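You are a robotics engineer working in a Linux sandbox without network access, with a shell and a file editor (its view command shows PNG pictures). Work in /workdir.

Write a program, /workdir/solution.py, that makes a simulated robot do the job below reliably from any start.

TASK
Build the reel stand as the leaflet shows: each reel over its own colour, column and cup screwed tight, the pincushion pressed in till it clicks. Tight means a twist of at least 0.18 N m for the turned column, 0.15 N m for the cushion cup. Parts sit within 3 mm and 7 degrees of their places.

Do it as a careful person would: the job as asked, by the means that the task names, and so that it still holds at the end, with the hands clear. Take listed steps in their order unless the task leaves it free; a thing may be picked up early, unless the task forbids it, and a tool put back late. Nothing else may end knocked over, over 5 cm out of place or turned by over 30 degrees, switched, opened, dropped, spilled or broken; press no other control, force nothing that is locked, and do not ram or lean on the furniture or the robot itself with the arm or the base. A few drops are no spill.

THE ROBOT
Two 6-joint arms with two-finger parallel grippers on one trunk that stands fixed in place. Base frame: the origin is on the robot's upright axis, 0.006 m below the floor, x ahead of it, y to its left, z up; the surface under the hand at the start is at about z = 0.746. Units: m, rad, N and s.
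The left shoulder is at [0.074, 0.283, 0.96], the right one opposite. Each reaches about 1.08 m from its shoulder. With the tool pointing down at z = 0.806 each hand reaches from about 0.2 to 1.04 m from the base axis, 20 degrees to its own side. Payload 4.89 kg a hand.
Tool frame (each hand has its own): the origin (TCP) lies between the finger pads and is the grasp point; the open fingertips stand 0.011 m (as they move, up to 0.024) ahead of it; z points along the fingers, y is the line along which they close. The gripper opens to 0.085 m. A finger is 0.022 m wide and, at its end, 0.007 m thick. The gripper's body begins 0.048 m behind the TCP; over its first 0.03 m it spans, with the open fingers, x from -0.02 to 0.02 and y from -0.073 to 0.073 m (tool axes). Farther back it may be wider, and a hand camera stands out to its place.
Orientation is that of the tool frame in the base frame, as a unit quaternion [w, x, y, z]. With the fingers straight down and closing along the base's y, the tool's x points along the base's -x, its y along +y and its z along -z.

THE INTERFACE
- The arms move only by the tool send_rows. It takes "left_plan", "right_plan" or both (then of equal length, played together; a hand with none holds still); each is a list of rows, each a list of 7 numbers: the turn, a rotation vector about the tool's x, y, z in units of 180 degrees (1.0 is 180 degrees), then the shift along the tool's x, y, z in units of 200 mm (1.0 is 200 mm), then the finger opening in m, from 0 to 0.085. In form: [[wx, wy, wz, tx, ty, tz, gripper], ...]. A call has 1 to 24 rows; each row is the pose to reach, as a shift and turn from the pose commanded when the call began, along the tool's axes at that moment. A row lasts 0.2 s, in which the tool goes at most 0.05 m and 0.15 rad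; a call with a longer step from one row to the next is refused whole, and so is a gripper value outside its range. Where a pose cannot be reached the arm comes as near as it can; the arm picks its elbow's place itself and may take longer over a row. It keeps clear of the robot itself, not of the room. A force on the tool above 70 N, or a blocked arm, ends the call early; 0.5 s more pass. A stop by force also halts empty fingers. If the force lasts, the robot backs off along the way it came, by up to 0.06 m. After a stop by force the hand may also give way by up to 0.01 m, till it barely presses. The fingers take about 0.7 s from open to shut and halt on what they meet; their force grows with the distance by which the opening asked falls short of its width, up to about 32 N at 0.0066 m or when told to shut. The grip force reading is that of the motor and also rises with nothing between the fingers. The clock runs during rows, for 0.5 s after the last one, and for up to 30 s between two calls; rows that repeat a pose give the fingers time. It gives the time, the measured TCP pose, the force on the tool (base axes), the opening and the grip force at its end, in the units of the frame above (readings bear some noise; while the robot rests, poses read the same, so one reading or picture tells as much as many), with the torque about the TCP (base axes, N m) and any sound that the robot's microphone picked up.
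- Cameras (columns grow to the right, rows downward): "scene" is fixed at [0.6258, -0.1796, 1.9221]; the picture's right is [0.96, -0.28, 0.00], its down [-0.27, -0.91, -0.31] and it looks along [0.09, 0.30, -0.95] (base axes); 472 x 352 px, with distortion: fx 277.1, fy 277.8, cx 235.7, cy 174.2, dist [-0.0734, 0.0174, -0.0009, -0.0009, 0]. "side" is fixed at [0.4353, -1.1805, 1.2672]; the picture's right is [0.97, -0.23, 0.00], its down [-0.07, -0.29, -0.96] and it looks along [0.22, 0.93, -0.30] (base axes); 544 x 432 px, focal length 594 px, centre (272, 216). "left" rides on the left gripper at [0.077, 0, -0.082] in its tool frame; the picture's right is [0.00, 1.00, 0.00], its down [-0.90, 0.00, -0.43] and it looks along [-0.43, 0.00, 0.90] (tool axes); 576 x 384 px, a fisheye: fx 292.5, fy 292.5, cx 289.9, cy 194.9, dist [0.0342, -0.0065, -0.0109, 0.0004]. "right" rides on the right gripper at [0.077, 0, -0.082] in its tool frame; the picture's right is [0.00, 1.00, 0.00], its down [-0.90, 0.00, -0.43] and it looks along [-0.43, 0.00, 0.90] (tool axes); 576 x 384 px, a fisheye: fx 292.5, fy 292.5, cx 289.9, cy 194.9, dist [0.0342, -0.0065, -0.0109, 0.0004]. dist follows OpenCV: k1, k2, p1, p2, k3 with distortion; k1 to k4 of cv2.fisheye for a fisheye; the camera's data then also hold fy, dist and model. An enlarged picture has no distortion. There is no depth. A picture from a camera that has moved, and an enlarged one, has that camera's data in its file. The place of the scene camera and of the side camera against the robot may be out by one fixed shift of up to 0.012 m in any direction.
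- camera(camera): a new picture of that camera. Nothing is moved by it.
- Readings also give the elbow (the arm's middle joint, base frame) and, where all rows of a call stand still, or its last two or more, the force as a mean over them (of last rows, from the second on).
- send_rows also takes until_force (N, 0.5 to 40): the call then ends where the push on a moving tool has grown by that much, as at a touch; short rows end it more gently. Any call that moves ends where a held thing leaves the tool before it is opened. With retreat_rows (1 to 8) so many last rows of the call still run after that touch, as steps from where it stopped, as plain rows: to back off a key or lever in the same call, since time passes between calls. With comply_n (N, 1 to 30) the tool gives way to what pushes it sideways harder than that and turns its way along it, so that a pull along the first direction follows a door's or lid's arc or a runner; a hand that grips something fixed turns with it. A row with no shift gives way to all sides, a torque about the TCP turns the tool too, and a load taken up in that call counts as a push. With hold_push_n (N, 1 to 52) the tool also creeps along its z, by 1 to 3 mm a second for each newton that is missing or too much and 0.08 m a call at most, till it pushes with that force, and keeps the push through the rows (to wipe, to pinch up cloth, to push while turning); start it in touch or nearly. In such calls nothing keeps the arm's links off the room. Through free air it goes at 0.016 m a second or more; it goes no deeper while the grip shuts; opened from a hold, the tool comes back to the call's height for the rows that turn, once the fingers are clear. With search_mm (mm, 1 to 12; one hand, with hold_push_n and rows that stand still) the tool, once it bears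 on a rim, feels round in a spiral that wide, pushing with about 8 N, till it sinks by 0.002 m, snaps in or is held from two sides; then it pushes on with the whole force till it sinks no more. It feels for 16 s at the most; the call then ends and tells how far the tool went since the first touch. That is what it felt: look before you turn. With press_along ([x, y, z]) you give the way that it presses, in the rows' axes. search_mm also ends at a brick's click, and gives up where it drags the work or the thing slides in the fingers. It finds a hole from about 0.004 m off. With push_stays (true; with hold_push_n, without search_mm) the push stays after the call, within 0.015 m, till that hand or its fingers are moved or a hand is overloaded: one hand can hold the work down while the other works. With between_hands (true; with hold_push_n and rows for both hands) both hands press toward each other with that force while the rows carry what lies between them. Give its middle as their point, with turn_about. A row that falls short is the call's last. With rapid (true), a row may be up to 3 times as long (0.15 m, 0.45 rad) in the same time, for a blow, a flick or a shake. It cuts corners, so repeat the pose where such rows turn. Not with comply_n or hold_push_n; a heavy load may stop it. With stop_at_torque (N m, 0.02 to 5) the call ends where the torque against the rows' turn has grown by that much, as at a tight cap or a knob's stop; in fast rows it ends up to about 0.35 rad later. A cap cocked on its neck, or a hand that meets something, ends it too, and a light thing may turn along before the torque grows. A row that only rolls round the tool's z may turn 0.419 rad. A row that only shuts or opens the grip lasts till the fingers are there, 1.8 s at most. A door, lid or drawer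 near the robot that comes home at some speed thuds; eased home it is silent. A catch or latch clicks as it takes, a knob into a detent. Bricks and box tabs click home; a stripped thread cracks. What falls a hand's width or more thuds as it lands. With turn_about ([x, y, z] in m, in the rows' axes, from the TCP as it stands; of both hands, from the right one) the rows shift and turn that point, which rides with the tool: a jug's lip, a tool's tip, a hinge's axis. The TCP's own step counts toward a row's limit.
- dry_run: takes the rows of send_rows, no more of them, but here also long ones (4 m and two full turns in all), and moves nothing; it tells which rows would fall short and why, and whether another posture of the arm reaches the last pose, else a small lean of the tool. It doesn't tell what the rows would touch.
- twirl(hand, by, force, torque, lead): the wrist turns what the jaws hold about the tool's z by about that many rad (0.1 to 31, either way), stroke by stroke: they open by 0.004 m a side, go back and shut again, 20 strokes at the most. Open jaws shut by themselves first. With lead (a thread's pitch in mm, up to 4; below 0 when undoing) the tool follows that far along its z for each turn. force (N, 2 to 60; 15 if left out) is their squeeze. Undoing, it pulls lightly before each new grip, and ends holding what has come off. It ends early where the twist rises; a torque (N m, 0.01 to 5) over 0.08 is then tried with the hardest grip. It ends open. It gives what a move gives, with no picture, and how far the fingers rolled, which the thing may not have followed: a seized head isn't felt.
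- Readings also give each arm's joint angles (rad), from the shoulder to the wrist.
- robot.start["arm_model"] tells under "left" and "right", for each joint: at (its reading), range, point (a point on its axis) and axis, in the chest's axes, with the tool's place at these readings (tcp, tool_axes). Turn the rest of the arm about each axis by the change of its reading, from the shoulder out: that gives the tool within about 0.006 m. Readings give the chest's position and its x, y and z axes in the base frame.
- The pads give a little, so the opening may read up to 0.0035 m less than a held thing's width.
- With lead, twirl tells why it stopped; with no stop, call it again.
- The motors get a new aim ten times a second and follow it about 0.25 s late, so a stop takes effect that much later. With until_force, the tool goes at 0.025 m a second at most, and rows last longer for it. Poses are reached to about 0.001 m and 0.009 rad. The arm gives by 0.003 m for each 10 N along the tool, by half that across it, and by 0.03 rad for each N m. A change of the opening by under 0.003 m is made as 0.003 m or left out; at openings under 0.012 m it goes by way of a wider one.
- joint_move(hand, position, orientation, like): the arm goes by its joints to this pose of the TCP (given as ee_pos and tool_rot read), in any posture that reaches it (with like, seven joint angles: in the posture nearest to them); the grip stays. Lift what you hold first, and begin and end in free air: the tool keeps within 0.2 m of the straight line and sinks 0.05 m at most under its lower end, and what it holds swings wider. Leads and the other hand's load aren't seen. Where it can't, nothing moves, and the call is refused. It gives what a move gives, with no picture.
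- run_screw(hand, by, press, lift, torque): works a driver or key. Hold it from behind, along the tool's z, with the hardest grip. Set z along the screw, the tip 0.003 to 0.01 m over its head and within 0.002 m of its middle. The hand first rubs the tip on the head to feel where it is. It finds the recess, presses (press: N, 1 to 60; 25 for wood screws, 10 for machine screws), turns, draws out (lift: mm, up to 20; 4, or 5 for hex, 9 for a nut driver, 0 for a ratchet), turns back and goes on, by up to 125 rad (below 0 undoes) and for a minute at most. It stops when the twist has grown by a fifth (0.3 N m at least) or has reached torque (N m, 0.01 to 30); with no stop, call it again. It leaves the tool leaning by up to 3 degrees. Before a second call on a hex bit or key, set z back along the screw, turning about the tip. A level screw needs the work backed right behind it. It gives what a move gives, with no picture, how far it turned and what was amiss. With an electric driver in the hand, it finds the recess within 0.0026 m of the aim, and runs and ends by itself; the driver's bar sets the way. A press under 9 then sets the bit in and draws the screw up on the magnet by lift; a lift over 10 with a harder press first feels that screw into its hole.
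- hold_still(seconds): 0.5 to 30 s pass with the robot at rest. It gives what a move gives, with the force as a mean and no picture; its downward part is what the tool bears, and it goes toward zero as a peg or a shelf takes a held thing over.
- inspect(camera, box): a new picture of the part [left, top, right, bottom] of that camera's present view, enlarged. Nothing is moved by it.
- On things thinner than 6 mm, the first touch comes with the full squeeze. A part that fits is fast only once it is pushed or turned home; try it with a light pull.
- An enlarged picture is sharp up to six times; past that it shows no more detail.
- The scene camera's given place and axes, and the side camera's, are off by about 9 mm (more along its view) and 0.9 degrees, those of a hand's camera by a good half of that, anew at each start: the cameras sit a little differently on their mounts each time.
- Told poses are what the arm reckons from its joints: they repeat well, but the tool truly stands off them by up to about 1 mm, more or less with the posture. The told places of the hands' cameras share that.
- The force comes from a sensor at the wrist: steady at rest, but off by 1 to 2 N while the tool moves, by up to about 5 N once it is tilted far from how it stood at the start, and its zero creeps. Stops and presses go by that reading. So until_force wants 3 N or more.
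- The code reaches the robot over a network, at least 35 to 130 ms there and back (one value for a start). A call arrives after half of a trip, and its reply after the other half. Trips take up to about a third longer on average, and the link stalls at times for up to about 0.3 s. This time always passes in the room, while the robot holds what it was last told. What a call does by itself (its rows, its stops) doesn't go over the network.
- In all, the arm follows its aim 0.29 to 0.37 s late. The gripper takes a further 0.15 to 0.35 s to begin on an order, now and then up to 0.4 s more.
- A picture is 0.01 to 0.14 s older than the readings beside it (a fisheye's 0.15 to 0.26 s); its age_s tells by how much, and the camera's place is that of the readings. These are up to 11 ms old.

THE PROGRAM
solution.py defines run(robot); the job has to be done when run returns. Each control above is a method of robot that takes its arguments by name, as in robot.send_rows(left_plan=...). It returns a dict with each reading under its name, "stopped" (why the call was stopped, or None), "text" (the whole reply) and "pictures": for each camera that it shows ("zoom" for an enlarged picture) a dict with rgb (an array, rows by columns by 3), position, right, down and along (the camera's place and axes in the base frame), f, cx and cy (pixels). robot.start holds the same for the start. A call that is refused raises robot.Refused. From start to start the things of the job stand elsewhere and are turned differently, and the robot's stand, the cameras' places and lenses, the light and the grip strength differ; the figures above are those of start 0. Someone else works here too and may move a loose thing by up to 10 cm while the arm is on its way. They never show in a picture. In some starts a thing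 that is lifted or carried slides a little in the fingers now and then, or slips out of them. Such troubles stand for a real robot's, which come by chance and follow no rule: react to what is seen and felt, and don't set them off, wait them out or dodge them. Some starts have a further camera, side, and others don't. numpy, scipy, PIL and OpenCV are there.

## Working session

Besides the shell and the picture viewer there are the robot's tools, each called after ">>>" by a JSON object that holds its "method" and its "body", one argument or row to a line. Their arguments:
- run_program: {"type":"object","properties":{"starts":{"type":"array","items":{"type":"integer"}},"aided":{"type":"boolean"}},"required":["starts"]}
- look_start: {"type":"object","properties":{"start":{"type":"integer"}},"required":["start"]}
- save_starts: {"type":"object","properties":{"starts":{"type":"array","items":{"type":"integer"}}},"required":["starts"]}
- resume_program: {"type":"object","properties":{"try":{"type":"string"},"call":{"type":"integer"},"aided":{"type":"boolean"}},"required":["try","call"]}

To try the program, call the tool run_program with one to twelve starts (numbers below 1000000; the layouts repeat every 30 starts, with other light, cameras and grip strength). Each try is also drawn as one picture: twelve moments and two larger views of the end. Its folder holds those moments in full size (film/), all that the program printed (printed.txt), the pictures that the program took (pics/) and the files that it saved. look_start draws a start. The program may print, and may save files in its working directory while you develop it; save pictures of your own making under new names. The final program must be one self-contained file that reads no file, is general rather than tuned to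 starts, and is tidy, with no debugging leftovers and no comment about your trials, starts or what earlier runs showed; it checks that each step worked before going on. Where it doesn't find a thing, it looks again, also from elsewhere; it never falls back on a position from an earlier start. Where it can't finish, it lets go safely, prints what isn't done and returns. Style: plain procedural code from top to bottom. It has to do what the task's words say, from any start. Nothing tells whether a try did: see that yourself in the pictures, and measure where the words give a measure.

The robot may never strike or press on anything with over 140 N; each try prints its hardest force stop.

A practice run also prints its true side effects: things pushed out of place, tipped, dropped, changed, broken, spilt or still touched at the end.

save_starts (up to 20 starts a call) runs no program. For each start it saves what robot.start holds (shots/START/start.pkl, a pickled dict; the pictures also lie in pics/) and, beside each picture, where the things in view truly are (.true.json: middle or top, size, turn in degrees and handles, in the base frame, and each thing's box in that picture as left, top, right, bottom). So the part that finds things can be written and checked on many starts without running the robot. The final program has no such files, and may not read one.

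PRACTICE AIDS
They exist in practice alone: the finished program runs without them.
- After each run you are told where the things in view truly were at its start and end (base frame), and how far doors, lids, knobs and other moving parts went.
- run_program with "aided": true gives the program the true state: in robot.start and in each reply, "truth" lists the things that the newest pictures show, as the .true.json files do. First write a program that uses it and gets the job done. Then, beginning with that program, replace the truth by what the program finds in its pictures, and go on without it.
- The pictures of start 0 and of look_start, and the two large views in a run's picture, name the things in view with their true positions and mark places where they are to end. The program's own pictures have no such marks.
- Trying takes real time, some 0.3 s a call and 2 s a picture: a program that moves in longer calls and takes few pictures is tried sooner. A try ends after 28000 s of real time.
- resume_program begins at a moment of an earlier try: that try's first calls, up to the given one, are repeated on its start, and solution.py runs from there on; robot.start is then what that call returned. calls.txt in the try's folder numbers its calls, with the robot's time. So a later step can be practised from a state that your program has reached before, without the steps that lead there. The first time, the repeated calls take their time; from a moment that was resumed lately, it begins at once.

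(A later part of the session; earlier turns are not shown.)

```bash
cd /workdir; cat dev/p0_*.py dev/p1_*.py dev/p2_*.py
```

```text
"""Builds the reel stand: foot, washer, tier, column, pins, reels, dish, cup, pincushion.

Every part is a turned shape. Its pose is found by fitting that shape's edges to enlarged
pictures of the hand cameras. Poses are 4 x 4 matrices in the base frame; a part's frame has
its origin in the middle of its underside and z along its axis.
"""
import functools
import itertools
import re

import cv2
import numpy as np
from numpy.lib.stride_tricks import sliding_window_view
from scipy.spatial.transform import Rotation

MM = 0.001
UP = np.array([0.0, 0.0, 1.0])
SIDE = {"left": 1, "right": -1}
COLOURS = ("blue", "green", "yellow", "red")
PINS = ("first pin", "second pin", "third pin", "fourth pin")
REELS = tuple(colour + " reel" for colour in COLOURS)
PARTS = ("foot", "washer", "tier", "column") + PINS + REELS + ("dish", "cup", "pincushion")

# Half sections as (radius, height) in mm, and the material of each face between two corners:
# iron, brass, wood, cream, thread, velvet, or "-" where the colour tells nothing.
PROFILES = {
    "foot": ([(0, 0), (55.6, 0), (55.6, 6.3), (54, 8.7), (43.8, 12), (26.6, 16.2), (21.9, 22),
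              (3.8, 22), (3.8, 69.3), (3, 71), (0, 71)], "iiiiiiibbb"),
    "washer": ([(4.5, 1), (5.4, 0), (15.9, 0), (16.9, 1), (16.9, 8), (15.9, 9), (5.4, 9),
                (4.5, 8), (4.5, 1)], "bbbbbbb-"),
    "tier": ([(4.4, 0), (72.6, 0), (75.6, 3), (75.6, 10), (72.6, 13), (18.9, 13), (15, 16),
              (15, 27), (13.9, 28), (5.3, 28), (4.4, 27), (4.4, 0)], "wwwwwwwww--"),
    "column": ([(0, 0), (13.9, 0), (13.9, 12), (8.9, 17), (13.4, 28), (13.4, 42), (8.9, 54),
                (12.9, 60), (12.9, 66), (2.9, 66), (2.9, 78.6), (2, 80), (0, 80)], "wwwwwwwwwbbb"),
    "pin": ([(0, 0), (2, 0), (2.9, 1.2), (2.9, 10), (6.4, 10), (6.4, 12), (2.9, 12), (2.9, 50.5),
             (1.4, 54), (0, 54)], "bbbbbbbbb"),
    "reel": ([(3.5, 1.3), (5.2, 0), (12.4, 0), (14.5, 0), (15, 3), (14.1, 3.8), (14.1, 30.2),
              (15, 31), (14.5, 34), (12.4, 34), (5.2, 34), (3.5, 32.7), (3.5, 1.3)], "ctcc-t-cctc-"),
    "dish": ([(3.5, 0), (25.4, 0), (27.9, 3), (27.9, 13), (25.3, 13), (24.4, 5), (4.4, 5),
              (3.5, 4), (3.5, 0)], "bbbbbbb-"),
    "cup": ([(0, 0), (11.9, 0), (11.9, 15), (20.9, 24), (20.9, 36), (17.4, 36), (16.4, 35),
             (16.4, 27), (0, 27)], "wwwwwwww"),
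    "pincushion": ([(0, 0), (14.7, 0), (15.9, 1.3), (15.9, 11), (21.4, 13.3), (23, 18.7),
                    (22.9, 24.5), (18.9, 31.4), (10, 35), (0, 36)], "cccvvvvvv"),
}
SMOOTH_CORNERS = {"column": (4, 5), "pincushion": (4, 5, 6, 7, 8)}
UPPER_SIDES = {"foot": ((20, 22), (25, 16), (52, 9)), "tier": ((0, 13), (73, 13)), "dish": ((23, 5), (25, 13))}
SAME_BOTH_WAYS_UP = ("washer", "reel")
# Angles in degrees between a part's axis and the vertical at which it may be found resting.
RESTING_TILTS = {
    "foot": (0, 10), "washer": (0, 20, 34), "tier": (0,), "column": (0, 91), "pin": (0, 95),
    "reel": (0, 20, 90), "dish": (0, 14, 180), "cup": (0, 20, 70, 150, 180),
    "pincushion": (0, 20, 69, 150, 180),
}
SET_DOWN_TILTS = {"column": (0, 91), "pin": (95,), "reel": (0, 90), "dish": (0, 70), "cup": (0, 70, 90),
                  "pincushion": (0, 69, 90)}
# Where the pads hold a part, in mm: its width there, the height, the fingertips' depth past it.
GRIPS = {
    "foot": (7.6, 55, 15), "washer": (33.8, 5, 3), "tier": (30, 22, 5), "column": (26.8, 38, 7),
    "pin": (5.8, 40, 9), "reel": (29, 20, 7), "dish": (55.8, 8, 5), "cup": (41.8, 30, 7),
    "pincushion": (45, 22, 6),
}
SPARE_GRIP_HEIGHTS = {"column": (3, 65), "reel": (33,)}
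# The part on which a part sits, and in mm: how high, and by how much higher it begins to go in.
SEATS = {
    "washer": ("foot", 22, 49), "tier": ("foot", 31, 40), "column": ("tier", 28, 12),
    "pin": ("tier", 3, 10), "reel": ("pin", 12, 42), "dish": ("column", 66, 14),
    "cup": ("column", 71, 9), "pincushion": ("cup", 27, 10),
}
TIGHTENING_TORQUES = {"column": 0.25, "cup": 0.22}
SPOTS = 51.7 * MM * np.array([[1, 0, 0], [0, 1, 0], [-1, 0, 0], [0, -1, 0]]) + 13 * MM * UP

# Boxes as (low corner, high corner) in the board's frame: origin in the middle of its top,
# x across it away from the robot.
BOARD = ((-0.135, -0.42, -0.05), (0.135, 0.42, 0.0))
RIM = 0.006
PIN_BLOCK = ((0.03, -0.22, -0.05), (0.11, -0.14, 0.0118))
BLOCK_HOLES = np.array([(x, y, 0.002) for x in (0.045, 0.095) for y in (-0.155, -0.205)])
TABLE = ((-0.24, -0.6, -0.8), (0.6, 0.6, -0.01))
KEEP_OUT = (((0.22, -0.6, -0.1), (0.6, 0.3, 0.04)), ((0.32, 0.1, -0.1), (0.7, 0.7, 0.4)),
            ((0.01, 0.62, -0.8), (1.5, 1.5, 1.5)), ((-2.0, 0.96, -0.8), (2.0, 2.0, 1.5)))
ROUGH_BOARD_HEIGHT = 0.752

# Expected errors of a pose before a fit: about x, y and z in rad, then along them in m.
LOOSE = (0.1, 0.1, 0.1, 0.01, 0.01, 0.004)
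LEVEL = (0.003, 0.003, 0.1, 0.03, 0.03, 0.002)
SNUG = (0.02, 0.02, 0.02, 0.001, 0.001, 0.001)
IN_HAND = (0.01, 0.1, 0.01, 0.002, 0.001, 0.003)
FOUND = 0.33
SURE = 0.5
DOWN = np.diag([-1.0, 1.0, -1.0])
TOOL_LENGTH = 0.242
FINGER_ROOM = 0.012
HEADROOM = 0.055
CLEAR_VIEW = np.array([-0.28, 0.0, 0.96])

state = {}


# ---------------------------------------------------------------- geometry

def unit(v):
    return v / np.maximum(np.linalg.norm(v, axis=-1, keepdims=True), 1e-12)


def dot(a, b):
    return (a * b).sum(-1)


def angle_between(a, b):
    return np.degrees(np.arccos(np.clip(dot(a, b), -1, 1)))


def frame(rotation=np.eye(3), origin=np.zeros(3)):
    count = np.broadcast_shapes(np.shape(rotation)[:-2], np.shape(origin)[:-1])
    pose = np.zeros(count + (4, 4))
    pose[..., :3, :3], pose[..., :3, 3], pose[..., 3, 3] = rotation, origin, 1
    return pose


def turn(vector):
    vector = np.asarray(vector, float)
    return Rotation.from_rotvec(vector.reshape(-1, 3)).as_matrix().reshape(vector.shape + (3,))


def turn_vector(rotation):
    return Rotation.from_matrix(rotation).as_rotvec()


def spins(count):
    return turn(np.outer(np.arange(count) * 2 * np.pi / count, UP))


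def tip_over(start, end):
    """The shortest rotation that takes one direction to another."""
    axis = unit(np.cross(start, end) + [1e-9, 0, 0])
    return turn(axis * np.radians(angle_between(start, end))[..., None])


def directions(tilt, count):
    return spins(count) @ np.array([np.sin(np.radians(tilt)), 0, np.cos(np.radians(tilt))])


def shifted(pose, shift):
    return frame(pose[..., :3, :3], pose[..., :3, 3] + shift)


def to_base(pose, points):
    if pose.ndim == 2:
        return points @ pose[:3, :3].T + pose[:3, 3]
    return points @ pose[:, :3, :3].transpose(0, 2, 1) + pose[:, None, :3, 3]


def to_local(pose, points):
    return (points - pose[:3, 3]) @ pose[:3, :3]


def box_distance(box, points):
    outside = np.maximum(box[0] - points, points - box[1])
    return np.linalg.norm(np.maximum(outside, 0), axis=-1) + np.minimum(outside.max(-1), 0)


def box_hides(box, points, eye):
    crossings = (np.array(box)[:, None] - points) / (eye - points + 1e-12)
    enter, leave = crossings.min(0).max(-1), crossings.max(0).min(-1)
    return (enter < leave) & (leave > 0.005)


# ---------------------------------------------------------------- the parts' shapes

def circle(radius, height, count):
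    outward = directions(90, count)
    return outward * radius + height * UP, outward


def flat_ring(centre, radius):
    points, out = circle(radius, 0, int(16 + 1800 * radius))
    return np.c_[points + centre, np.cross(UP, out), [[*UP, *UP, 1]] * len(points)]


def make_shape(kind):
    """Edge circles, surface samples, a bounding point set and a distance map of one part."""
    profile, materials = np.array(PROFILES[kind][0]) * MM, PROFILES[kind][1]
    faces = np.diff(profile, axis=0)
    normals = unit(np.c_[faces[:, 1], -faces[:, 0]])
    rims, skin, skin_materials = [], [], []
    for i in range(1, len(profile) - 1):
        points, out = circle(*profile[i], int(16 + 1800 * profile[i, 0]))
        before, after = (out * n[0] + UP * n[1] for n in normals[i - 1:i + 1])
        sharp = np.full(len(points), i not in SMOOTH_CORNERS.get(kind, ()))
        rims.append(np.c_[points, np.cross(UP, out), before, after, sharp])
    for spot in SPOTS if kind == "tier" else ():
        rims += [flat_ring(spot, 19.3 * MM), flat_ring(spot, 9 * MM), flat_ring(spot - MM * UP, 3.2 * MM)]
    height, radius = profile[:, 1].max(), profile[:, 0].max()
    gap = max(radius / 8, 1.5 * MM)
    for corner, face, normal, material in zip(profile, faces, normals, materials):
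        rings = int(np.linalg.norm(face) / gap + 0.5) if material != "-" else 0
        for r, z in corner + np.outer(np.arange(rings) + 0.5, face) / max(rings, 1):
            points, out = circle(r, z, int(3 + 4 * r / gap))
            skin.append(np.c_[points, out * normal[0] + UP * normal[1]])
            skin_materials += material * len(points)
    corners = profile[cv2.convexHull(profile.astype("f4"), returnPoints=False).ravel()]
    hull = np.vstack([circle(r, z, int(6 + 300 * r))[0] for r, z in corners if r > 0])
    section = np.ones((1200, 800), "u1")
    cv2.fillPoly(section, [np.round(profile * 4000 + [0, 400]).astype("i4")], 0)
    distance = cv2.distanceTransform(section, cv2.DIST_L2, 0) / 4000
    return {"profile": profile, "faces": faces, "normals": normals, "rims": np.vstack(rims),
            "skin": np.vstack(skin), "materials": np.array(skin_materials), "hull": hull,
            "distance": distance, "height": height, "radius": radius,
            "size": np.linalg.norm(profile - [0, height / 2], axis=1).max()}


def make_board_shape():
    """The top edges of the board, of its wooden rim, of the pin block and of the pins' collars."""
    rims = [flat_ring(hole + 12 * MM * UP, 6.4 * MM) for hole in BLOCK_HOLES]
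    for (low, high), inset in ((BOARD, 0.3 * MM), (BOARD, RIM), (PIN_BLOCK, 0)):
        centre, half = np.add(low, high) / 2, np.subtract(high, low) / 2
        for out in directions(90, 4):
            along = np.cross(UP, out)
            for step in np.arange(RIM - abs(along @ half), abs(along @ half) - RIM, 4 * MM):
                rims.append([*(centre + (out + UP) * half - out * inset + along * step), *along, *UP, *UP, 1])
    no_faces = np.zeros((0, 2))
    return {"rims": np.vstack(rims), "profile": no_faces, "faces": no_faces, "normals": no_faces, "height": 0}


SHAPES = {kind: make_shape(kind) for kind in PROFILES} | {"board": make_board_shape()}


def kind_of(name):
    return name.split()[-1]


def shape_of(name):
    return SHAPES[kind_of(name)]


def middle(name, pose):
    return pose[..., :3, 3] + pose[..., :3, 2] * shape_of(name)["height"] / 2


def pose_about(name, rotation, centre):
    return frame(rotation, centre - rotation[..., 2] * shape_of(name)["height"] / 2)


def tilt_of(pose):
    return angle_between(pose[..., :3, 2], UP)


def part_distance(name, pose, points):
    local = to_local(pose, points) * 4000
    column = np.minimum(np.hypot(local[..., 0], local[..., 1]) + 0.5, 799).astype(int)
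    return shape_of(name)["distance"][np.clip(local[..., 2] + 400.5, 0, 1199).astype(int), column]


def part_hides(name, pose, points, eye):
    """Which of the points' lines of sight run through one of the part's conical faces."""
    shape = shape_of(name)
    points, corner, face = to_local(pose, points), shape["profile"][:-1].T, shape["faces"].T
    sight = unit(to_local(pose, eye) - points)
    nr, nz = shape["normals"].T
    k, m = nr * corner[0] + nz * (corner[1] - points[:, 2:]), nz * sight[:, 2:]
    ss, ps, pp = (dot(a[:, :2], b[:, :2])[:, None]
                  for a, b in ((sight, sight), (points, sight), (points, points)))
    a, b, c = nr ** 2 * ss - m * m + 1e-15, nr ** 2 * ps + k * m, nr ** 2 * pp - k * k
    root = np.sqrt(np.maximum(b * b - a * c, 0))
    t = np.stack([root - b, -root - b]) / a
    r = np.sqrt(np.maximum(pp + 2 * ps * t + ss * t * t, 0)) - corner[0]
    z = points[:, 2:] + t * sight[:, 2:] - corner[1]
    along = (r * face[0] + z * face[1]) / (face ** 2).sum(0)
    return ((t > 0.3 * MM) & (along >= 0) & (along <= 1) & (abs(r * nr + z * nz) < 1e-6)).any((0, 2))


def part_edges(name, pose, eye):
    """Points and tangents of the creases and the silhouette that show from the eye."""
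    shape, local_eye = shape_of(name), to_local(pose, eye)
    rims = shape["rims"]
    before, after = (dot(rims[:, i:i + 3], local_eye - rims[:, :3]) > 0 for i in (6, 9))
    edges = [rims[np.where(rims[:, 12] > 0, before | after, before != after), :6]]
    span, bearing = np.hypot(*local_eye[:2]), np.arctan2(local_eye[1], local_eye[0])
    for corner, face, (nr, nz) in zip(shape["profile"], shape["faces"], shape["normals"]):
        graze = nr * corner[0] - nz * (local_eye[2] - corner[1])
        count = int(np.hypot(*face) / (1.2 * MM))
        if count and abs(graze) < abs(nr * span):
            section = corner + np.outer((np.arange(count) + 0.5) / count, face)
            for angle in bearing + np.arccos(graze / (nr * span)) * np.array([-1, 1]):
                plane = np.array([[np.cos(angle), np.sin(angle), 0], UP])
                edges.append(np.hstack([section @ plane, np.tile(unit(face @ plane), (count, 1))]))
    edges = np.vstack(edges)
    points, tangents = to_base(pose, edges[:, :3]), edges[:, 3:] @ pose[:3, :3].T
    shown = ~part_hides(name, pose, points, eye)
    return points[shown], tangents[shown]


def ground_height(name, points):
    """The height of what lies under each of a part's points: table, board, pin block or a broad part."""
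    board = state["board"]
    local = to_local(board, points)[:, :2]
    tops = [np.where(((local > low[:2]) & (local < high[:2])).all(1), high[2], TABLE[1][2])
            for low, high in (BOARD, PIN_BLOCK)]
    heights = board[2, 3] + np.maximum(*tops)
    for other, pose in others_than(name).items():
        x, y, z = to_local(pose, points).T / MM
        if other in UPPER_SIDES and tilt_of(pose) < 20 and z.mean() > 0:
            above = z - np.interp(np.hypot(x, y), *np.transpose(UPPER_SIDES[other]), right=-np.inf)
            heights = np.maximum(heights, points[:, 2] - above * MM)
    return heights


def resting(name, pose):
    """The pose raised or lowered till the part touches what is under it; a pin stands in a hole."""
    hull = to_base(pose, shape_of(name)["hull"])
    if kind_of(name) == "pin" and tilt_of(pose) < 20:
        hull = hull[hull[:, 2] > pose[2, 3] + 5 * MM]
    return shifted(pose, (ground_height(name, hull) - hull[:, 2]).max() * UP)


# ---------------------------------------------------------------- the arms

def command(tool, **arguments):
    """Calls one of the robot's controls and gives its reply, with the latest value of each reading."""
    try:
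        reply = getattr(state["robot"], tool)(**arguments)
    except state["robot"].Refused:
        reply = {"stopped": "refused", "text": "", "pictures": {}}
    state["reading"] = state["reading"] | reply
    state["sounds"] += re.findall("heard: (.*)", reply["text"])
    return state["reading"]
< truncated lines 328-408 >
...):
    offsets = spheres[:, :, None, :3] - others[:, None, :, :3]
    return (np.sqrt(dot(offsets, offsets)) - spheres[:, :, None, 3] - others[:, None, :, 3]).min((1, 2))


def bulk(hand, poses):
    """The arm with its hand and any load, as a few large spheres."""
    rough_hand = np.array([[0, 0, -0.01, 0.08], [0.03, 0, -0.11, 0.08]])
    return np.hstack([arm_layout(hand, poses)[0], placed_spheres(poses, rough_hand)])


def clearance(hand, poses, spheres, ignore=()):
    """The free distance round the hand's spheres and the arm at each pose; -1 where out of reach."""
    arm, _, _, room = arm_layout(hand, poses)
    other, = set(SIDE) - {hand}
    free = np.full(len(poses), -1.0)
    reached = room > 0
    if reached.any():
        gripper, arm = placed_spheres(poses[reached], spheres), arm[reached]
        free[reached] = np.min([
            sphere_clearance(gripper, ignore), sphere_clearance(arm) - 0.01,
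            gap_between(gripper[:, -7:], arm[:, [2, 4, 5, 6]]),
            gap_between(bulk(hand, poses[reached]), bulk(other, park_pose(other)[None])) - 0.02], axis=0)
    return free


def headroom(poses, spheres):
    """By how much the hand's spheres stay above any part that may lie about unnoticed."""
    lowest = (to_base(poses, spheres[:, :3])[..., 2] - spheres[:, 3]).min(1)
    return lowest - HEADROOM - (state["board"][2, 3] if "board" in state else ROUGH_BOARD_HEIGHT)


def sweep(hand, ends, detour, uprighting):
    """Poses from one end to the other with the wrist going straight and rolling evenly, save that
    the middle is shifted by the detour and the tool is turned toward upright there."""
    share = np.linspace(0, 1, 41)[:, None]
    weights, bulge = np.hstack([1 - share, share]), 1 - (2 * share - 1) ** 4
    along = unit(weights @ ends[:, :3, 2] - uprighting * bulge * UP)
    points = weights @ (ends[:, :3, 3] - TOOL_LENGTH * ends[:, :3, 2]) + TOOL_LENGTH * along
    points[:, 2] = weights @ ends[:, 2, 3]
    points += bulge * detour
    roll = weights @ arm_layout(hand, ends)[1][:, None]
    back = arm_layout(hand, frame(tip_over(UP, along), points))[2]
    x_axis = back * np.cos(roll) + np.cross(along, back) * np.sin(roll)
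    return frame(np.dstack([x_axis, np.cross(along, x_axis), along]), points)


def paths(hand, ends, spheres):
    """Ever higher paths between two poses: up, across and down, or in an arc drawn in toward the arm."""
    share = np.linspace(0, 0.9, 10)[:, None]
    inward = unit((park_pose(hand) - ends.mean(0))[:3, 3] * [1, 1, 0])
    for extra, (top, whole, arc, uprighting) in itertools.product(
            np.arange(0, 0.3, 0.02), ((1, 0, 0, 0), (1, 0.5, 0, 0), (0, 0, 1, 0), (0, 0, 1, 1))):
        across = sweep(hand, ends, arc * extra * (UP + inward), uprighting)
        heights = across[:, 2, 3]
        level = max((heights - headroom(across, spheres)).max() - arc * extra, heights.min()) + top * extra
        lifts = np.maximum(level - heights, whole * extra)[:, None] * UP
        yield np.concatenate([shifted(ends[0], lifts[0] * share), shifted(across, lifts),
                              shifted(ends[1], lifts[-1] * share[::-1])])


def route(hand, goal):
    """The first free path from the tool's pose to the goal, or None."""
    ends, spheres = np.array([tool_pose(hand), goal]), hand_spheres(state["opening"][hand])
    if hand in state["held"]:
        name, hold = state["held"][hand]
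        load = np.pad(to_base(hold, shape_of(name)["hull"]), ((0, 0), (0, 1)))
        spheres = np.vstack([load, hand_spheres(GRIPS[kind_of(name)][0] * MM)])
    at_ends = clearance(hand, ends, spheres)
    for margin in (0.012, 0.004):
        for path in paths(hand, ends, spheres):
            from_ends = np.linalg.norm(path[:, None, :3, 3] - ends[:, :3, 3], axis=-1)
            wanted = np.where(from_ends > 0.04, margin, at_ends - 0.002 + 0.05 * from_ends).min(1)
            if (clearance(hand, path, spheres) >= np.minimum(wanted, margin)).all():
                return path
    return None


def send(hand, poses, **options):
    """Sends tool poses as rows, counted from the pose that the tool has now."""
    start = tool_pose(hand)
    for first in range(0, len(poses), 24):
        steps = np.linalg.inv(start) @ np.array(poses[first:first + 24])
        rows = np.c_[turn_vector(steps[:, :3, :3]) / np.pi, steps[:, :3, 3] / 0.2,
                     np.full(len(steps), state["opening"][hand])]
        stopped = command("send_rows", **{hand + "_plan": rows.tolist()}, **options)["stopped"]
        if stopped:
            return stopped
        start = start @ steps[-1]
    return None


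def follow(hand, path, step=0.045, **options):
    """Runs along a path, easing in and out, and settles. Gives the reason if it was stopped."""
    turns = turn_vector(path[:-1, :3, :3].transpose(0, 2, 1) @ path[1:, :3, :3])
    shifts = np.diff(path[:, :3, 3], axis=0)
    spans = np.maximum(np.linalg.norm(turns, axis=1) / 0.14, np.linalg.norm(shifts, axis=1) / step) + 1e-6
    marks = np.r_[0, np.cumsum(spans)]
    pace = np.r_[0.4, np.ones(max(int(np.ceil(marks[-1] - 1.15)), 0)), 0.55, 0.2, 0]
    reached = np.cumsum(pace) / pace.sum() * marks[-1]
    leg = np.minimum(np.searchsorted(marks, reached) - 1, len(spans) - 1)
    share = ((reached - marks[leg]) / spans[leg])[:, None]
    return send(hand, frame(path[leg, :3, :3] @ turn(turns[leg] * share),
                            path[leg, :3, 3] + shifts[leg] * share), **options)


def go_straight(hand, goal, step=0.02, **options):
    return follow(hand, np.array([tool_pose(hand), goal]), step, **options)


def set_fingers(hand, opening):
    if opening != state["opening"][hand]:
        state["opening"][hand] = float(opening)
        send(hand, [tool_pose(hand)] * 6)


def arrived(hand, goal, tolerance=0.004):
    """Whether the tool is at the goal. A goal that it failed to reach is shunned from then on."""
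    left = np.linalg.inv(goal) @ tool_pose(hand)
    there = np.linalg.norm(left[:3, 3]) < tolerance and np.linalg.norm(turn_vector(left[:3, :3])) < 0.06
    if not there:
        state["failures"].append(goal)
    return there


def strain(hand, poses):
    """A cost for tool poses near the end of the arm's reach, over on the other arm's side, or like
    those at which something has failed."""
    room = arm_layout(hand, poses)[3]
    wrist_across = -SIDE[hand] * (poses[:, 1, 3] - TOOL_LENGTH * poses[:, 1, 2])
    cost = np.where(room > 0.004, 200 * np.maximum(0.03 - room, 0), np.inf) + 60 * np.maximum(wrist_across - 0.08, 0)
    for failed in state["failures"]:
        unlike = (poses - failed)[:, :3] / [0.5, 0.5, 0.5, 0.012]
        cost += 25 * np.exp(-(unlike ** 2).sum((1, 2)))
    return cost


def travel(hand, goal):
    """Moves through free air, with the other arm parked. Tells whether the tool got there."""
    if state["working"] not in (None, hand):
        travel(state["working"], park_pose(state["working"]))
    state["working"] = hand
    path = route(hand, goal)
    if path is not None:
        follow(hand, path)
    return arrived(hand, goal)


# ---------------------------------------------------------------- pictures

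def make_view(picture, hand=None):
    axes = np.c_[picture["right"], picture["down"], picture["along"]]
    view = dict(picture, hand=hand, blurred={},
                told=frame(Rotation.from_matrix(axes).as_matrix(), np.array(picture["position"])))
    if hand:
        view.update(tool=tool_pose(hand), opening=float(read(hand, "opening")))
    return view


def camera_pose(view):
    return view["told"] @ state["camera_error"].get(view["hand"], np.eye(4))


def eye_of(view):
    return camera_pose(view)[:3, 3]


def project(view, points):
    local = to_local(camera_pose(view), points)
    flat = local[..., :2] / np.maximum(local[..., 2:], 0.001)
    if view.get("dist") is not None:
        k, r = view["dist"], np.linalg.norm(flat, axis=-1, keepdims=True) + 1e-9
        if view["model"] == "fisheye":
            flat = flat * np.arctan(r) / r * np.polyval([*k[::-1], 1], np.arctan(r) ** 2)
        else:
            flat = flat * np.polyval([k[4], k[1], k[0], 1], np.minimum(r, 1.3) ** 2)
    return flat * [view["f"], view.get("fy", view["f"])] + [view["cx"], view["cy"]]


def sample(view, points, blur=1.0):
    """The picture's colours at a 2-D array of points; NaN outside the picture."""
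    if blur not in view["blurred"]:
        view["blurred"][blur] = cv2.GaussianBlur(view["rgb"].astype("f4"), (0, 0), blur)
    pixels = np.clip(project(view, points), -9, 9999).astype("f4")
    return cv2.remap(view["blurred"][blur], pixels, None, cv2.INTER_LINEAR, borderValue=(np.nan,) * 3)


def in_sight(view, points, screens):
    """Which points lie in the picture and behind neither the fingers nor the screening parts."""
    pixels, eye = project(view, points), eye_of(view)
    shown = ((pixels > 4) & (pixels < np.array(view["rgb"].shape[1::-1]) - 5)).all(1)
    half, tip = view["opening"] / 2 - 0.0005, fingertip(view["opening"]) + 0.001
    local, local_eye = to_local(view["tool"], points), to_local(view["tool"], eye)
    for box in (((-0.012, half, tip - 0.04), (0.012, half + 0.016, tip)),
                ((-0.02, half - 0.001, -0.06), (0.02, half + 0.035, tip - 0.037)),
                ((-0.02, 0, -0.08), (0.02, 0.07, -0.044))):
        for mirror in ((1, 1, 1), (1, -1, 1)):
            shown &= ~box_hides(box, local * mirror, local_eye * mirror)
    for name, pose in screens.items():
        offset = np.cross(middle(name, pose) - points, unit(eye - points))
        near = shown & (dot(offset, offset) < shape_of(name)["size"] ** 2)
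        if near.any():
            shown[near] = ~part_hides(name, pose, points[near], eye)
    return shown


def enlarge(hand, target, radius):
    """A list with an enlarged view of the ball round the target, from where the hand is now."""
    lens = dict(state["lens"][hand])
    lens["told"] = tool_pose(hand) @ np.linalg.inv(lens["tool"]) @ lens["told"]
    facing = tip_over(UP, unit(target - eye_of(lens)))
    pixels = project(lens, target + radius * directions(90, 12) @ facing.T)
    size = np.array(lens["rgb"].shape[1::-1])
    low = np.clip(pixels.min(0), 0, size - 40)
    box = np.r_[low, np.clip(pixels.max(0), low + 40, size)].astype(int).tolist()
    picture = command("inspect", camera=hand, box=box)["pictures"].get("zoom")
    return [make_view(picture, hand)] if picture else []


def effort(hand, poses):
    """Roughly the seconds that the hand needs to get to each pose."""
    now = tool_pose(hand)
    roll = arm_layout(hand, np.concatenate([now[None], poses]))[1]
    swing = np.radians(angle_between(poses[:, :3, 2], now[:3, 2]))
    return (np.linalg.norm(poses[:, :3, 3] - now[:3, 3], axis=1) / 0.3
            + np.hypot(swing, roll[1:] - roll[0]) / 0.7 + 4 * (hand != state["working"]))


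def look(target, radius, distance, hands=tuple(SIDE), slant=25, earlier=(), ignore=(), roll=0):
    """Takes a hand camera to a free place that sees the target at about this slant from the
    vertical, from another direction than the earlier views, and gives a list with its view."""
    toward_eye = np.vstack([directions(tilt, count) for tilt, count in
                            ((0, 1), (12, 6), (24, 12), (36, 12), (48, 12), (60, 12))])
    sight_lines = target + toward_eye[:, None] * np.linspace(0.03, distance, 12)[:, None]
    hidden = sphere_clearance(np.dstack([sight_lines, np.zeros(sight_lines.shape[:2])]), ignore) < 0.012
    price = abs(angle_between(toward_eye, UP) - slant) / 6 + 12 * hidden
    for view in earlier:
        price += np.maximum(42 - angle_between(toward_eye, unit(eye_of(view) - target)), 0) / 2
    rotations = tip_over(UP, -toward_eye)[:, None] @ spins(12) @ tip_over(CLEAR_VIEW, UP)
    choices = []
    for hand in hands:
        lens, spheres = state["lens"][hand], hand_spheres(state["opening"][hand])
        origins = target + distance * toward_eye[:, None] - rotations @ to_local(lens["tool"], eye_of(lens))
        poses = frame(rotations, origins).reshape(-1, 4, 4)
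        cost = (np.repeat(price, 12) + effort(hand, poses) + strain(hand, poses)
                + (4 if roll else 0.6) * abs(arm_layout(hand, poses)[1] - roll) + 1000 * (headroom(poses, spheres) < 0))
        best = np.argsort(cost)[:150]
        usable = (clearance(hand, poses[best], spheres) > 0.02) & (cost[best] < 1000)
        choices += [(cost[i], hand, poses[i]) for i in best[usable]]
    for _, hand, pose in sorted(choices, key=lambda choice: choice[0])[:12]:
        before = state["reading"]
        if travel(hand, pose):
            return enlarge(hand, target, radius)
        if state["reading"] is not before and state["reading"]["stopped"]:
            break
    return []


def look_twice(target, radius, distance, hands, ignore):
    """Two views of the target from different sides, or none."""
    views = []
    for slant in (38, 22, 30, 30):
        views += look(target, radius, distance, hands, slant, views, ignore)
        if len(views) == 2:
            return views
    return []


def find_board(views, height, cell):
    """The pose of the bright board in a plan view laid together from the views."""
    half = int(1.1 / cell)
    steps = np.arange(-half, half + 1) * cell
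    grid = np.dstack([*np.meshgrid(steps + 0.7, steps), np.full((len(steps),) * 2, height)])
    plan = np.fmax.reduce([np.log(sample(view, grid, 0.5)[..., 1:].mean(2) + 10) for view in views])
    wide, long = (round(size / cell) for size in BOARD[1][:2])
    best = (-1, None)
    for angle in np.arange(-60, 60.1, 1.0):
        warp = cv2.getRotationMatrix2D((half, half), angle, 1)
        turned = cv2.warpAffine(plan, warp, plan.shape, borderValue=np.nan)
        score = 0
        for axis, size, window, weight in ((1, wide, (1, 2 * long), 0.32), (0, long, (2 * wide, 1), 0.18)):
            step = np.nan_to_num(np.tanh(6 * (np.roll(turned, -2, axis) - np.roll(turned, 2, axis))))
            step = cv2.blur(step, window)
            score = score + weight * (np.roll(step, size, axis) - np.roll(step, -size, axis))
        _, peak, _, place = cv2.minMaxLoc(cv2.blur(score, (3, 3)))
        if peak > best[0]:
            x, y = (cv2.invertAffineTransform(warp) @ [*place, 1] - half) * cell
            best = (peak, frame(turn(np.radians(angle) * UP), np.array([x + 0.7, y, height])))
    return best[1]


def grid(xs, ys, height=0.0):
    return np.array([(x, y, height) for x in xs for y in ys])


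def survey(slant=24):
    """Wide views of the whole board and the table round it, and the places to search in them."""
    targets = [(0.11 * side * (-1) ** row - 0.01, y, 0)
               for row, y in enumerate(np.linspace(0.43, -0.43, 5)) for side in (-1, 1)]
    views = []
    for target in to_base(state["board"], np.array(targets)):
        views += look(target, 0.17, 0.42, slant=slant)
    return views, to_base(state["board"], grid(np.linspace(-0.2, 0.2, 6), np.linspace(-0.55, 0.55, 15), 0.015))
```

```bash
cd /workdir; sed -n 1,100p dev/p1_*.py
```

```text
# ---------------------------------------------------------------- the arms

def command(tool, **arguments):
    """Calls one of the robot's controls and gives its reply, with the latest value of each reading."""
    try:
        reply = getattr(state["robot"], tool)(**arguments)
    except state["robot"].Refused:
        reply = {"stopped": "refused", "text": "", "pictures": {}}
    state["reading"] = state["reading"] | reply
    state["sounds"] += re.findall("heard: (.*)", reply["text"])
    return state["reading"]


def read(hand, what):
    return np.array(state["reading"][hand + "_" + what])


def tool_pose(hand):
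    w, x, y, z = read(hand, "tool_rot")
    return frame(Rotation.from_quat([x, y, z, w]).as_matrix(), read(hand, "ee_pos"))


def park_pose(hand):
    return frame(DOWN, np.array([0.36, 0.44 * SIDE[hand], 1.06]))


def fingertip(opening):
    """How far the fingertips stand ahead of the TCP; they swing on links of 57 mm."""
    return np.sqrt(0.057 ** 2 - (opening / 2 - 0.0061) ** 2) - 0.0338


def hand_spheres(opening):
    """The gripper and its camera as spheres (x, y, z, radius) in the tool frame."""
    half, tip = opening / 2 / MM, fingertip(opening) / MM
    finger = [(x, half + 3.5, tip - z, 3.5) for x in (-7.5, 0, 7.5) for z in (3.5, 13, 24)]
    finger += [(x, half + y, tip - 0.5, 0.5) for x in (-10.5, 10.5) for y in (0.5, 6.5)]
    finger += [(x, half + 8, tip - z, 7) for x in (-4, 4) for z in (13, 23, 33)]
    finger += [(x, half + 8, tip - 45, 8) for x in (-12, 12)]
    finger += [(0, half + 21, tip - 52, 14), (0, half / 2 + 41, tip / 2 - 66, 14), (0, 57, -80, 16),
               (0, 12, -68, 20)]
    body = [(0, 0, -105, 41), (0, 0, -145, 44), (0, 0, -185, 48), (83, 0, -96, 23),
            (55, 0, -112, 13), (-50, 0, -85, 18), (-50, 0, -105, 18)]
    return np.vstack([finger, np.multiply(finger, (1, -1, 1, 1)), body]) * MM


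def arm_layout(hand, poses):
    """The arm's posture at these tool poses: its links as spheres, the wrist's roll, the direction
    from which the roll counts, and the room left (m) before the arm is stretched or folded."""
    side, along = SIDE[hand], poses[:, :3, 2]
    shoulder = np.array([0.06, 0.42 * side, 0.96])
    wrist = poses[:, :3, 3] - TOOL_LENGTH * along
    x, y, _ = (wrist - shoulder).T
    heading = np.arctan2(y, x) + side * np.arcsin(np.minimum(0.134 / np.hypot(x, y), 1))
    ahead = np.c_[np.cos(heading), np.sin(heading), 0 * heading]
    across = np.cross(UP, ahead)
    back = unit(np.cross(across, along))
    bend = wrist + 0.1 * back
    forward, rise = dot(bend - shoulder, ahead), (bend - shoulder)[:, 2]
    span = np.hypot(forward, rise)
    slope = np.arctan2(rise, forward) + np.arccos(np.minimum((0.0285 + span ** 2) / (0.85 * span), 1))
    elbow = shoulder + 0.425 * (ahead * np.cos(slope)[:, None] + UP * np.sin(slope)[:, None])
    forearm_end = bend + 0.127 * side * across
    centres = [wrist, bend, forearm_end, elbow - 0.13 * side * across]
    centres += [forearm_end + (elbow - forearm_end) * k / 5 for k in range(1, 6)]
    radii = np.tile([0.066, 0.064, 0.064, 0.08, 0.05, 0.05, 0.05, 0.05, 0.07], (len(poses), 1))
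    roll = np.arctan2(dot(np.cross(back, poses[:, :3, 0]), along), dot(back, poses[:, :3, 0]))
    room = np.min([0.808 - span, span - 0.19, wrist[:, 0] - 0.25, 0.2 * (2.9 - abs(roll)),
                   0.3 * (0.92 - abs(dot(along, across)))], axis=0)
    return np.dstack([np.stack(centres, 1), radii]), roll, back, room


def sphere_clearance(spheres, ignore=()):
    """For each row of spheres, the least distance to the room and the parts."""
    centres, radii = spheres[..., :3], spheres[..., 3]
    distance = np.full(radii.shape, 0.2)
    if "board" in state:
        local = to_local(state["board"], centres)
        for box in (BOARD, PIN_BLOCK, TABLE) + KEEP_OUT:
            distance = np.minimum(distance, box_distance(box, local))
    for name, pose in state["things"].items():
        offset = centres - middle(name, pose)
        near = dot(offset, offset) < (shape_of(name)["size"] + radii + 0.03) ** 2
        if name not in ignore and near.any():
            distance[near] = np.minimum(distance[near], part_distance(name, pose, centres[near]))
    return (distance - radii).min(-1)


def placed_spheres(poses, spheres):
    return np.dstack([to_base(poses, spheres[:, :3]), np.tile(spheres[:, 3], (len(poses), 1))])


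def gap_between(spheres, others):
    offsets = spheres[:, :, None, :3] - others[:, None, :, :3]
    return (np.sqrt(dot(offsets, offsets)) - spheres[:, :, None, 3] - others[:, None, :, 3]).min((1, 2))


def bulk(hand, poses):
    """The arm with its hand and any load, as a few large spheres."""
    rough_hand = np.array([[0, 0, -0.01, 0.08], [0.03, 0, -0.11, 0.08]])
    return np.hstack([arm_layout(hand, poses)[0], placed_spheres(poses, rough_hand)])
```

```bash
cd /workdir; cat dev/p3_*.py dev/p4_*.py
```

```text
# ---------------------------------------------------------------- fitting a part to pictures

def edge_offsets(view, points, tangents, spread):
    """For each edge point: the direction across the edge, how far that way the picture has an
    edge, and how clear and near that edge is, from 0 to 1."""
    sight = points - eye_of(view)
    across = unit(np.cross(sight, tangents))
    along = unit(np.cross(across, sight))
    pixel = np.median(np.linalg.norm(sight, axis=1)) / view["f"]
    spread = max(spread, 1.2 * pixel)
    blur = float(np.clip(round(spread / pixel / 4), 1, 4))
    step = 0.6 * blur * pixel
    reach = int(2.5 * spread / step) + 3
    steps = np.arange(-reach, reach + 1) * step
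    lines = points[:, None] + steps[:, None] * across[:, None]
    strips = [sample(view, lines + k * step * along[:, None], blur) for k in (-3, -1, 1, 3)]
    colours = np.mean(strips, axis=0)
    contrast = np.linalg.norm(colours[:, 2:] - colours[:, :-2], axis=2)
    before, here, after = contrast[:, :-2], contrast[:, 1:-1], contrast[:, 2:]
    peak = (here > before) & (here > after)
    offsets = steps[2:-2] + np.where(peak, step / 2 * (before - after) / (before - 2 * here + after - 1e-6), 0)
    faint = (4 + 0.03 * colours[:, 2:-2].mean(2)) / (here + 0.1)
    askew = np.linalg.norm(strips[2] - strips[1], axis=2)[:, 2:-2] / (here + 0.1)
    weights = np.where(peak, np.exp(-5 * askew ** 2 - 0.5 * (offsets / spread) ** 2) / (1 + faint ** 2), 0)
    return across, dot(weights ** 2, offsets) / (dot(weights, weights) + 1e-9), weights.max(1)


def others_than(*names):
    return {name: pose for name, pose in state["things"].items() if name not in names}


def visible_edges(parts, view):
    """Points and tangents of these parts' edges that nothing hides in the view."""
    edges = []
    for name, pose in parts.items():
        points, tangents = part_edges(name, pose, eye_of(view))
        screens = state["things"] | parts
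        del screens[name]
        edges.append(np.hstack([points, tangents])[in_sight(view, points, screens)])
    return np.hsplit(np.vstack(edges), 2)


def fit(name, pose, views, leeway, reach=0, spread=3 * MM, axes=np.eye(3), calibrate=False, riders=()):
    """Turns and shifts a pose till the edges of the part, and of the parts riding on it, lie on the
    pictured ones. The part as a whole is at first sought within the reach, then its edges within
    the spread. The leeway is the expected error about and along the axes. Gives the pose and the
    share of the edges found in each view."""
    hand, centre = views[0]["hand"], middle(name, pose)
    body = {rider: np.linalg.inv(state["things"][name]) @ state["things"][rider] for rider in riders}
    body[name] = np.eye(4)
    mount = state["camera_error"][hand]
    mount_leeway = np.repeat([0.01, 0.005], 3) * (1 if calibrate else 1e-4)
    stiffness = np.r_[leeway, mount_leeway, np.full(3 * len(views), 0.3 * MM)] ** -2.0
    change = np.zeros(len(stiffness))
    for i, view in enumerate(views if reach else ()):
        sight, offset = match(name, view, centre, reach, pose[None, :3, 2])[1][0], eye_of(view) - centre
        change[12 + 3 * i:15 + 3 * i] = offset - sight * dot(offset, sight)
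    for spread in np.r_[np.geomspace(spread, 0.3 * MM, int(4 + spread / MM)), 0.3 * MM]:
        fitted = pose_about(name, turn(axes @ change[:3]) @ pose[:3, :3], centre + axes @ change[3:6])
        if calibrate:
            state["camera_error"][hand] = mount @ frame(turn(change[6:9]), change[9:12])
        system, pull, found = np.diag(stiffness), -stiffness * change, np.zeros(len(views))
        for i, view in enumerate(views):
            own, camera = slice(12 + 3 * i, 15 + 3 * i), camera_pose(view)
            points, tangents = visible_edges({part: shifted(fitted, change[own]) @ body[part] for part in body}, view)
            if len(points) < 10:
                continue
            across, offsets, weights = edge_offsets(view, points, tangents, spread)
            slopes = np.zeros((len(points), len(change)))
            slopes[:, :3] = np.cross(points - middle(name, fitted), across) @ axes
            slopes[:, 3:6] = across @ axes
            slopes[:, 6:9] = np.cross(camera[:3, 3] - points, across) @ camera[:3, :3]
            slopes[:, 9:12] = -across @ camera[:3, :3]
            slopes[:, own] = across
            weighted = slopes.T * (weights / (0.5 * MM + spread)) ** 2
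            system, pull, found[i] = system + weighted @ slopes, pull + weighted @ offsets, weights.mean()
        change += np.linalg.solve(system, pull)
    return fitted, found


# ---------------------------------------------------------------- searching pictures for a part

# Hue and its spread in degrees, the least saturation, and how well a white glare suits.
TINTS = {"b": (42, 20, 0.5, 0.6), "w": (18, 15, 0.4, 0.2), "v": (310, 42, 0.25, 0), "c": (42, 28, 0.1, 1),
         "blue": (220, 24, 0.3, 0), "green": (128, 36, 0.25, 0), "yellow": (48, 19, 0.45, 0.6),
         "red": (3, 13, 0.35, 0), "mustard": (52, 18, 0.6, 0), "olive": (110, 45, 0.3, 0)}


def colour_match(material, colours):
    """From 0 to 1, how well each colour of a 2-D array suits the material."""
    hue, saturation, value = cv2.split(cv2.cvtColor(np.nan_to_num(colours), cv2.COLOR_RGB2HSV))
    pale = np.clip((0.5 - saturation) / 0.2, 0, 1)
    if material == "i":
        return pale * np.clip((180 - value) / 50, 0, 1) * (value > 0)
    tint, spread, least, glare = TINTS[material]
    suits = np.exp(-(((hue - tint + 180) % 360 - 180) / spread) ** 4) * np.clip(2 * saturation / least - 1, 0, 1)
    return np.maximum(suits, glare * pale * np.clip((value - 170) / 30, 0, 1))


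def facing_skin(name, pose, eye):
    """Surface points that show from the eye, their materials, and how much their colour tells:
    little where it is cream, or faces upward and may glare."""
    shape = shape_of(name)
    points, normals = to_base(pose, shape["skin"][:, :3]), shape["skin"][:, 3:] @ pose[:3, :3].T
    shown = (dot(normals, unit(eye - points)) > 0.3) & ~part_hides(name, pose, points, eye)
    materials = np.where(shape["materials"] == "t", name.split()[0], shape["materials"])
    telling = np.where(materials == "c", 0.2, 1) * np.where(normals[:, 2] > 0.9, 0.25, 1)
    return points[shown], materials[shown], telling[shown]


@functools.cache
def template(name, angle, distance):
    """The part's edges and skin as complex numbers in mm, seen at this angle to its axis."""
    pose, eye = pose_about(name, turn([0, np.radians(angle), 0]), np.zeros(3)), distance * UP

    def flat(points):
        return (points[:, 0] + 1j * points[:, 1]) / (1 - points[:, 2] / eye[2]) / MM

    points, tangents = part_edges(name, pose, eye)
    skin, materials, _ = facing_skin(name, pose, eye)
    some, few = (np.linspace(0, len(these) - 1, count).astype(int) for these, count in ((points, 90), (skin, 30)))
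    return flat(points[some]), (flat(points + MM * tangents) - flat(points))[some], flat(skin[few]), materials[few]


def match(name, view, place, reach, axes, taken=()):
    """Slides the part's template over the picture round a place, for each direction of its axis,
    but not onto the taken points. Gives the scores and the lines of sight to the part's middle."""
    eye, shape = eye_of(view), shape_of(name)
    plane, distance = tip_over(UP, unit(eye - place)), np.linalg.norm(eye - place)
    rough_distance = 1 / np.clip(round(1 / distance), 1, int(0.7 / shape["size"]))
    size = int(rough_distance * np.tan(np.arcsin(shape["size"] / rough_distance)) / MM) + 2
    reach = int(reach / MM)
    steps = np.arange(-size - reach, size + reach + 1) * MM
    blur = max(round(0.5 * MM * view["f"] / distance), 0.7)
    patch = sample(view, place + np.dstack(np.meshgrid(steps, steps)) @ plane[:, :2].T, blur)
    down, right = np.nan_to_num(np.gradient(patch, axis=(0, 1)))
    edges = cv2.GaussianBlur(np.dstack([dot(down, down) - dot(right, right), -2 * dot(down, right)]), (0, 0), 0.6)
    strength = np.linalg.norm(edges, axis=2) + 1e-6
    clear = strength / (strength + (3 + 0.03 * np.nan_to_num(patch).mean(2)) ** 2)
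    layers = np.array([cv2.dilate(clear * np.maximum(edges @ way[:2].astype("f4") / strength, 0) ** 2, None)
                       for way in directions(90, 12)])
    materials = sorted({name.split()[0] if material == "t" else material for material in shape["materials"]})
    layers = [*np.maximum(layers - 0.5 * np.roll(layers, 6, 0), 0), *(colour_match(m, patch) for m in materials)]
    windows = sliding_window_view((np.array(layers) * 255).astype("u1"), (2 * reach + 1,) * 2, (1, 2))

    def mean_under(layer, points):
        points = np.round(points) + size * (1 + 1j)
        return windows[layer, points.imag.astype(int), points.real.astype(int)].sum(0, "u2") / (255 * len(points))

    scores, shifts, vacant = [], [], np.ones(windows.shape[-2:])
    for x, y, z in (np.reshape(taken, (-1, 3)) - place) @ plane:
        cv2.circle(vacant, [round(v / (1 - z / distance) / MM) + reach for v in (x, y)], 8, 0, -1)
    for x, y, z in axes @ plane:
        angle = 5 * round(np.degrees(np.arctan2(np.hypot(x, y), z)) / 5)
        points, tangents, skin, skin_materials = template(name, angle, rough_distance)
        turned = np.exp(1j * np.arctan2(y, x))
        outline = mean_under(np.round(np.angle(tangents * turned) * 12 / np.pi).astype(int) % 12, points * turned)
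        colour = mean_under(12 + np.searchsorted(materials, skin_materials), skin * turned)
        _, score, _, peak = cv2.minMaxLoc(vacant * outline * (0.2 + 0.8 * colour))
        scores.append(score)
        shifts.append(peak)
    return np.array(scores), unit(place + (np.array(shifts) - reach) * MM @ plane[:, :2].T - eye)


def likeness(name, pose, views, edges_found):
    """From 0 to 1, how much the pictures look like the part at this pose, by edges and colours."""
    scores, weights, by_colour = [], [], 0.3 if name in state["built"] else 0.8
    for view, found in zip(views, edges_found):
        skin, materials, telling = facing_skin(name, pose, eye_of(view))
        shown, colours = in_sight(view, skin, others_than(name)), sample(view, skin[None])
        suits = sum(colour_match(m, colours)[0] * (materials == m) for m in set(materials))
        suiting = dot(suits, shown * telling) / max(dot(shown, telling), 1)
        scores.append(found * (1 - by_colour + by_colour * suiting))
        weights.append(shown.mean() ** 2)
    return dot(np.array(scores), weights) / max(sum(weights), 0.3)


def resting_axes(name, tilts):
    size = shape_of(name)["size"]
    return np.vstack([directions(tilt, 1 + int(1100 * size * np.sin(np.radians(tilt))))
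                      for tilt in tilts or RESTING_TILTS[kind_of(name)]])


def spot_scores(pose, views):
    """How well each of the tier's four spots (rows) suits each colour (columns)."""
    rings = to_base(pose, SPOTS[:, None] + 14 * MM * directions(90, 12))
    return np.array([sum((colour_match(colour, sample(view, rings)).mean(1) for view in views), np.zeros(4))
                     for colour in COLOURS]).T


def sightings(name, views, places, reach, tilts):
    """Resting poses at which the part's template suits one of the pictures, the best first."""
    axes, guesses = resting_axes(name, tilts), []
    taken = [middle(*other) for other in others_than(name).items()]
    for place in places:
        for view in showing(views, place)[:2]:
            scores, sights = match(name, view, place, reach, axes, taken)
            best = {np.argmax(scores * (axes[:, 2] == level)) for level in set(axes[:, 2])}
            guesses += [(scores[i], axes[i], eye_of(view), sights[i], place) for i in best]
    for _, axis, eye, sight, centre in sorted(guesses, key=lambda guess: -guess[0]):
        for _ in range(3):
            pose = pose_about(name, tip_over(UP, axis), eye + sight * (centre[2] - eye[2]) / sight[2])
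            centre = middle(name, resting(name, pose))
        line = centre + np.outer(np.linspace(-0.02, 0.02, 21), sight)
        line = line[line[:, 2] > min(ground_height(name, centre[None])[0] + 3 * MM, centre[2])]
        if all(part_distance(*other, line).min() > 2 * MM for other in others_than(name).items()):
            yield pose


def showing(views, point):
    """The views that show the point, those with it near their middle first."""
    return sorted((view for view in views if in_sight(view, point[None], {})[0]),
                  key=lambda view: np.linalg.norm(project(view, point) - np.array(view["rgb"].shape[1::-1]) / 2))


def refit(name, pose, views, leeway=LOOSE, reach=0):
    """The likeness and the pose that a fit to the views gives, starting from this pose."""
    seeing = showing(views, middle(name, pose))[:3]
    if not seeing:
        return 0.0, pose
    pose, edges_found = fit(name, pose, seeing, leeway, reach)
    return likeness(name, pose, seeing, edges_found), pose


def best_of(results):
    return max(results, key=lambda result: result[0], default=(0.0, None))


def search(name, views, places, reach, tilts=None):
    """What looks like the loose part near these places: pairs of likeness and pose, the best first."""
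    found, distinct = [], []
    twins = [middle(other, pose) for other, pose in others_than(name).items() if kind_of(other) == kind_of(name)]
    for count, pose in enumerate(sightings(name, views, places, reach, tilts)):
        if count >= (12 if best_of(found)[0] > 0.42 else 40):
            break
        if name == "tier":
            seeing = showing(views, middle(name, pose))[:3]
            pose = max(pose @ frame(spins(120)[:30]), key=lambda turned: spot_scores(turned, seeing).max(0).sum())
        for slide in (0, 0.02):
            score, fitted = refit(name, pose, views, reach=slide)
            sunk = max(resting(name, fitted)[2, 3] - fitted[2, 3], 0)
            if all(np.linalg.norm(middle(name, fitted) - twin) > 5 * MM for twin in twins):
                found.append((score / (1 + (sunk / (0.05 if name == "foot" else 0.015)) ** 4), fitted))
    for score, pose in sorted(found, key=lambda result: -result[0]):
        if all(np.linalg.norm((middle(name, pose) - middle(name, other))[:2]) > 0.025 for _, other in distinct):
            distinct.append((score, pose))
    return distinct
```

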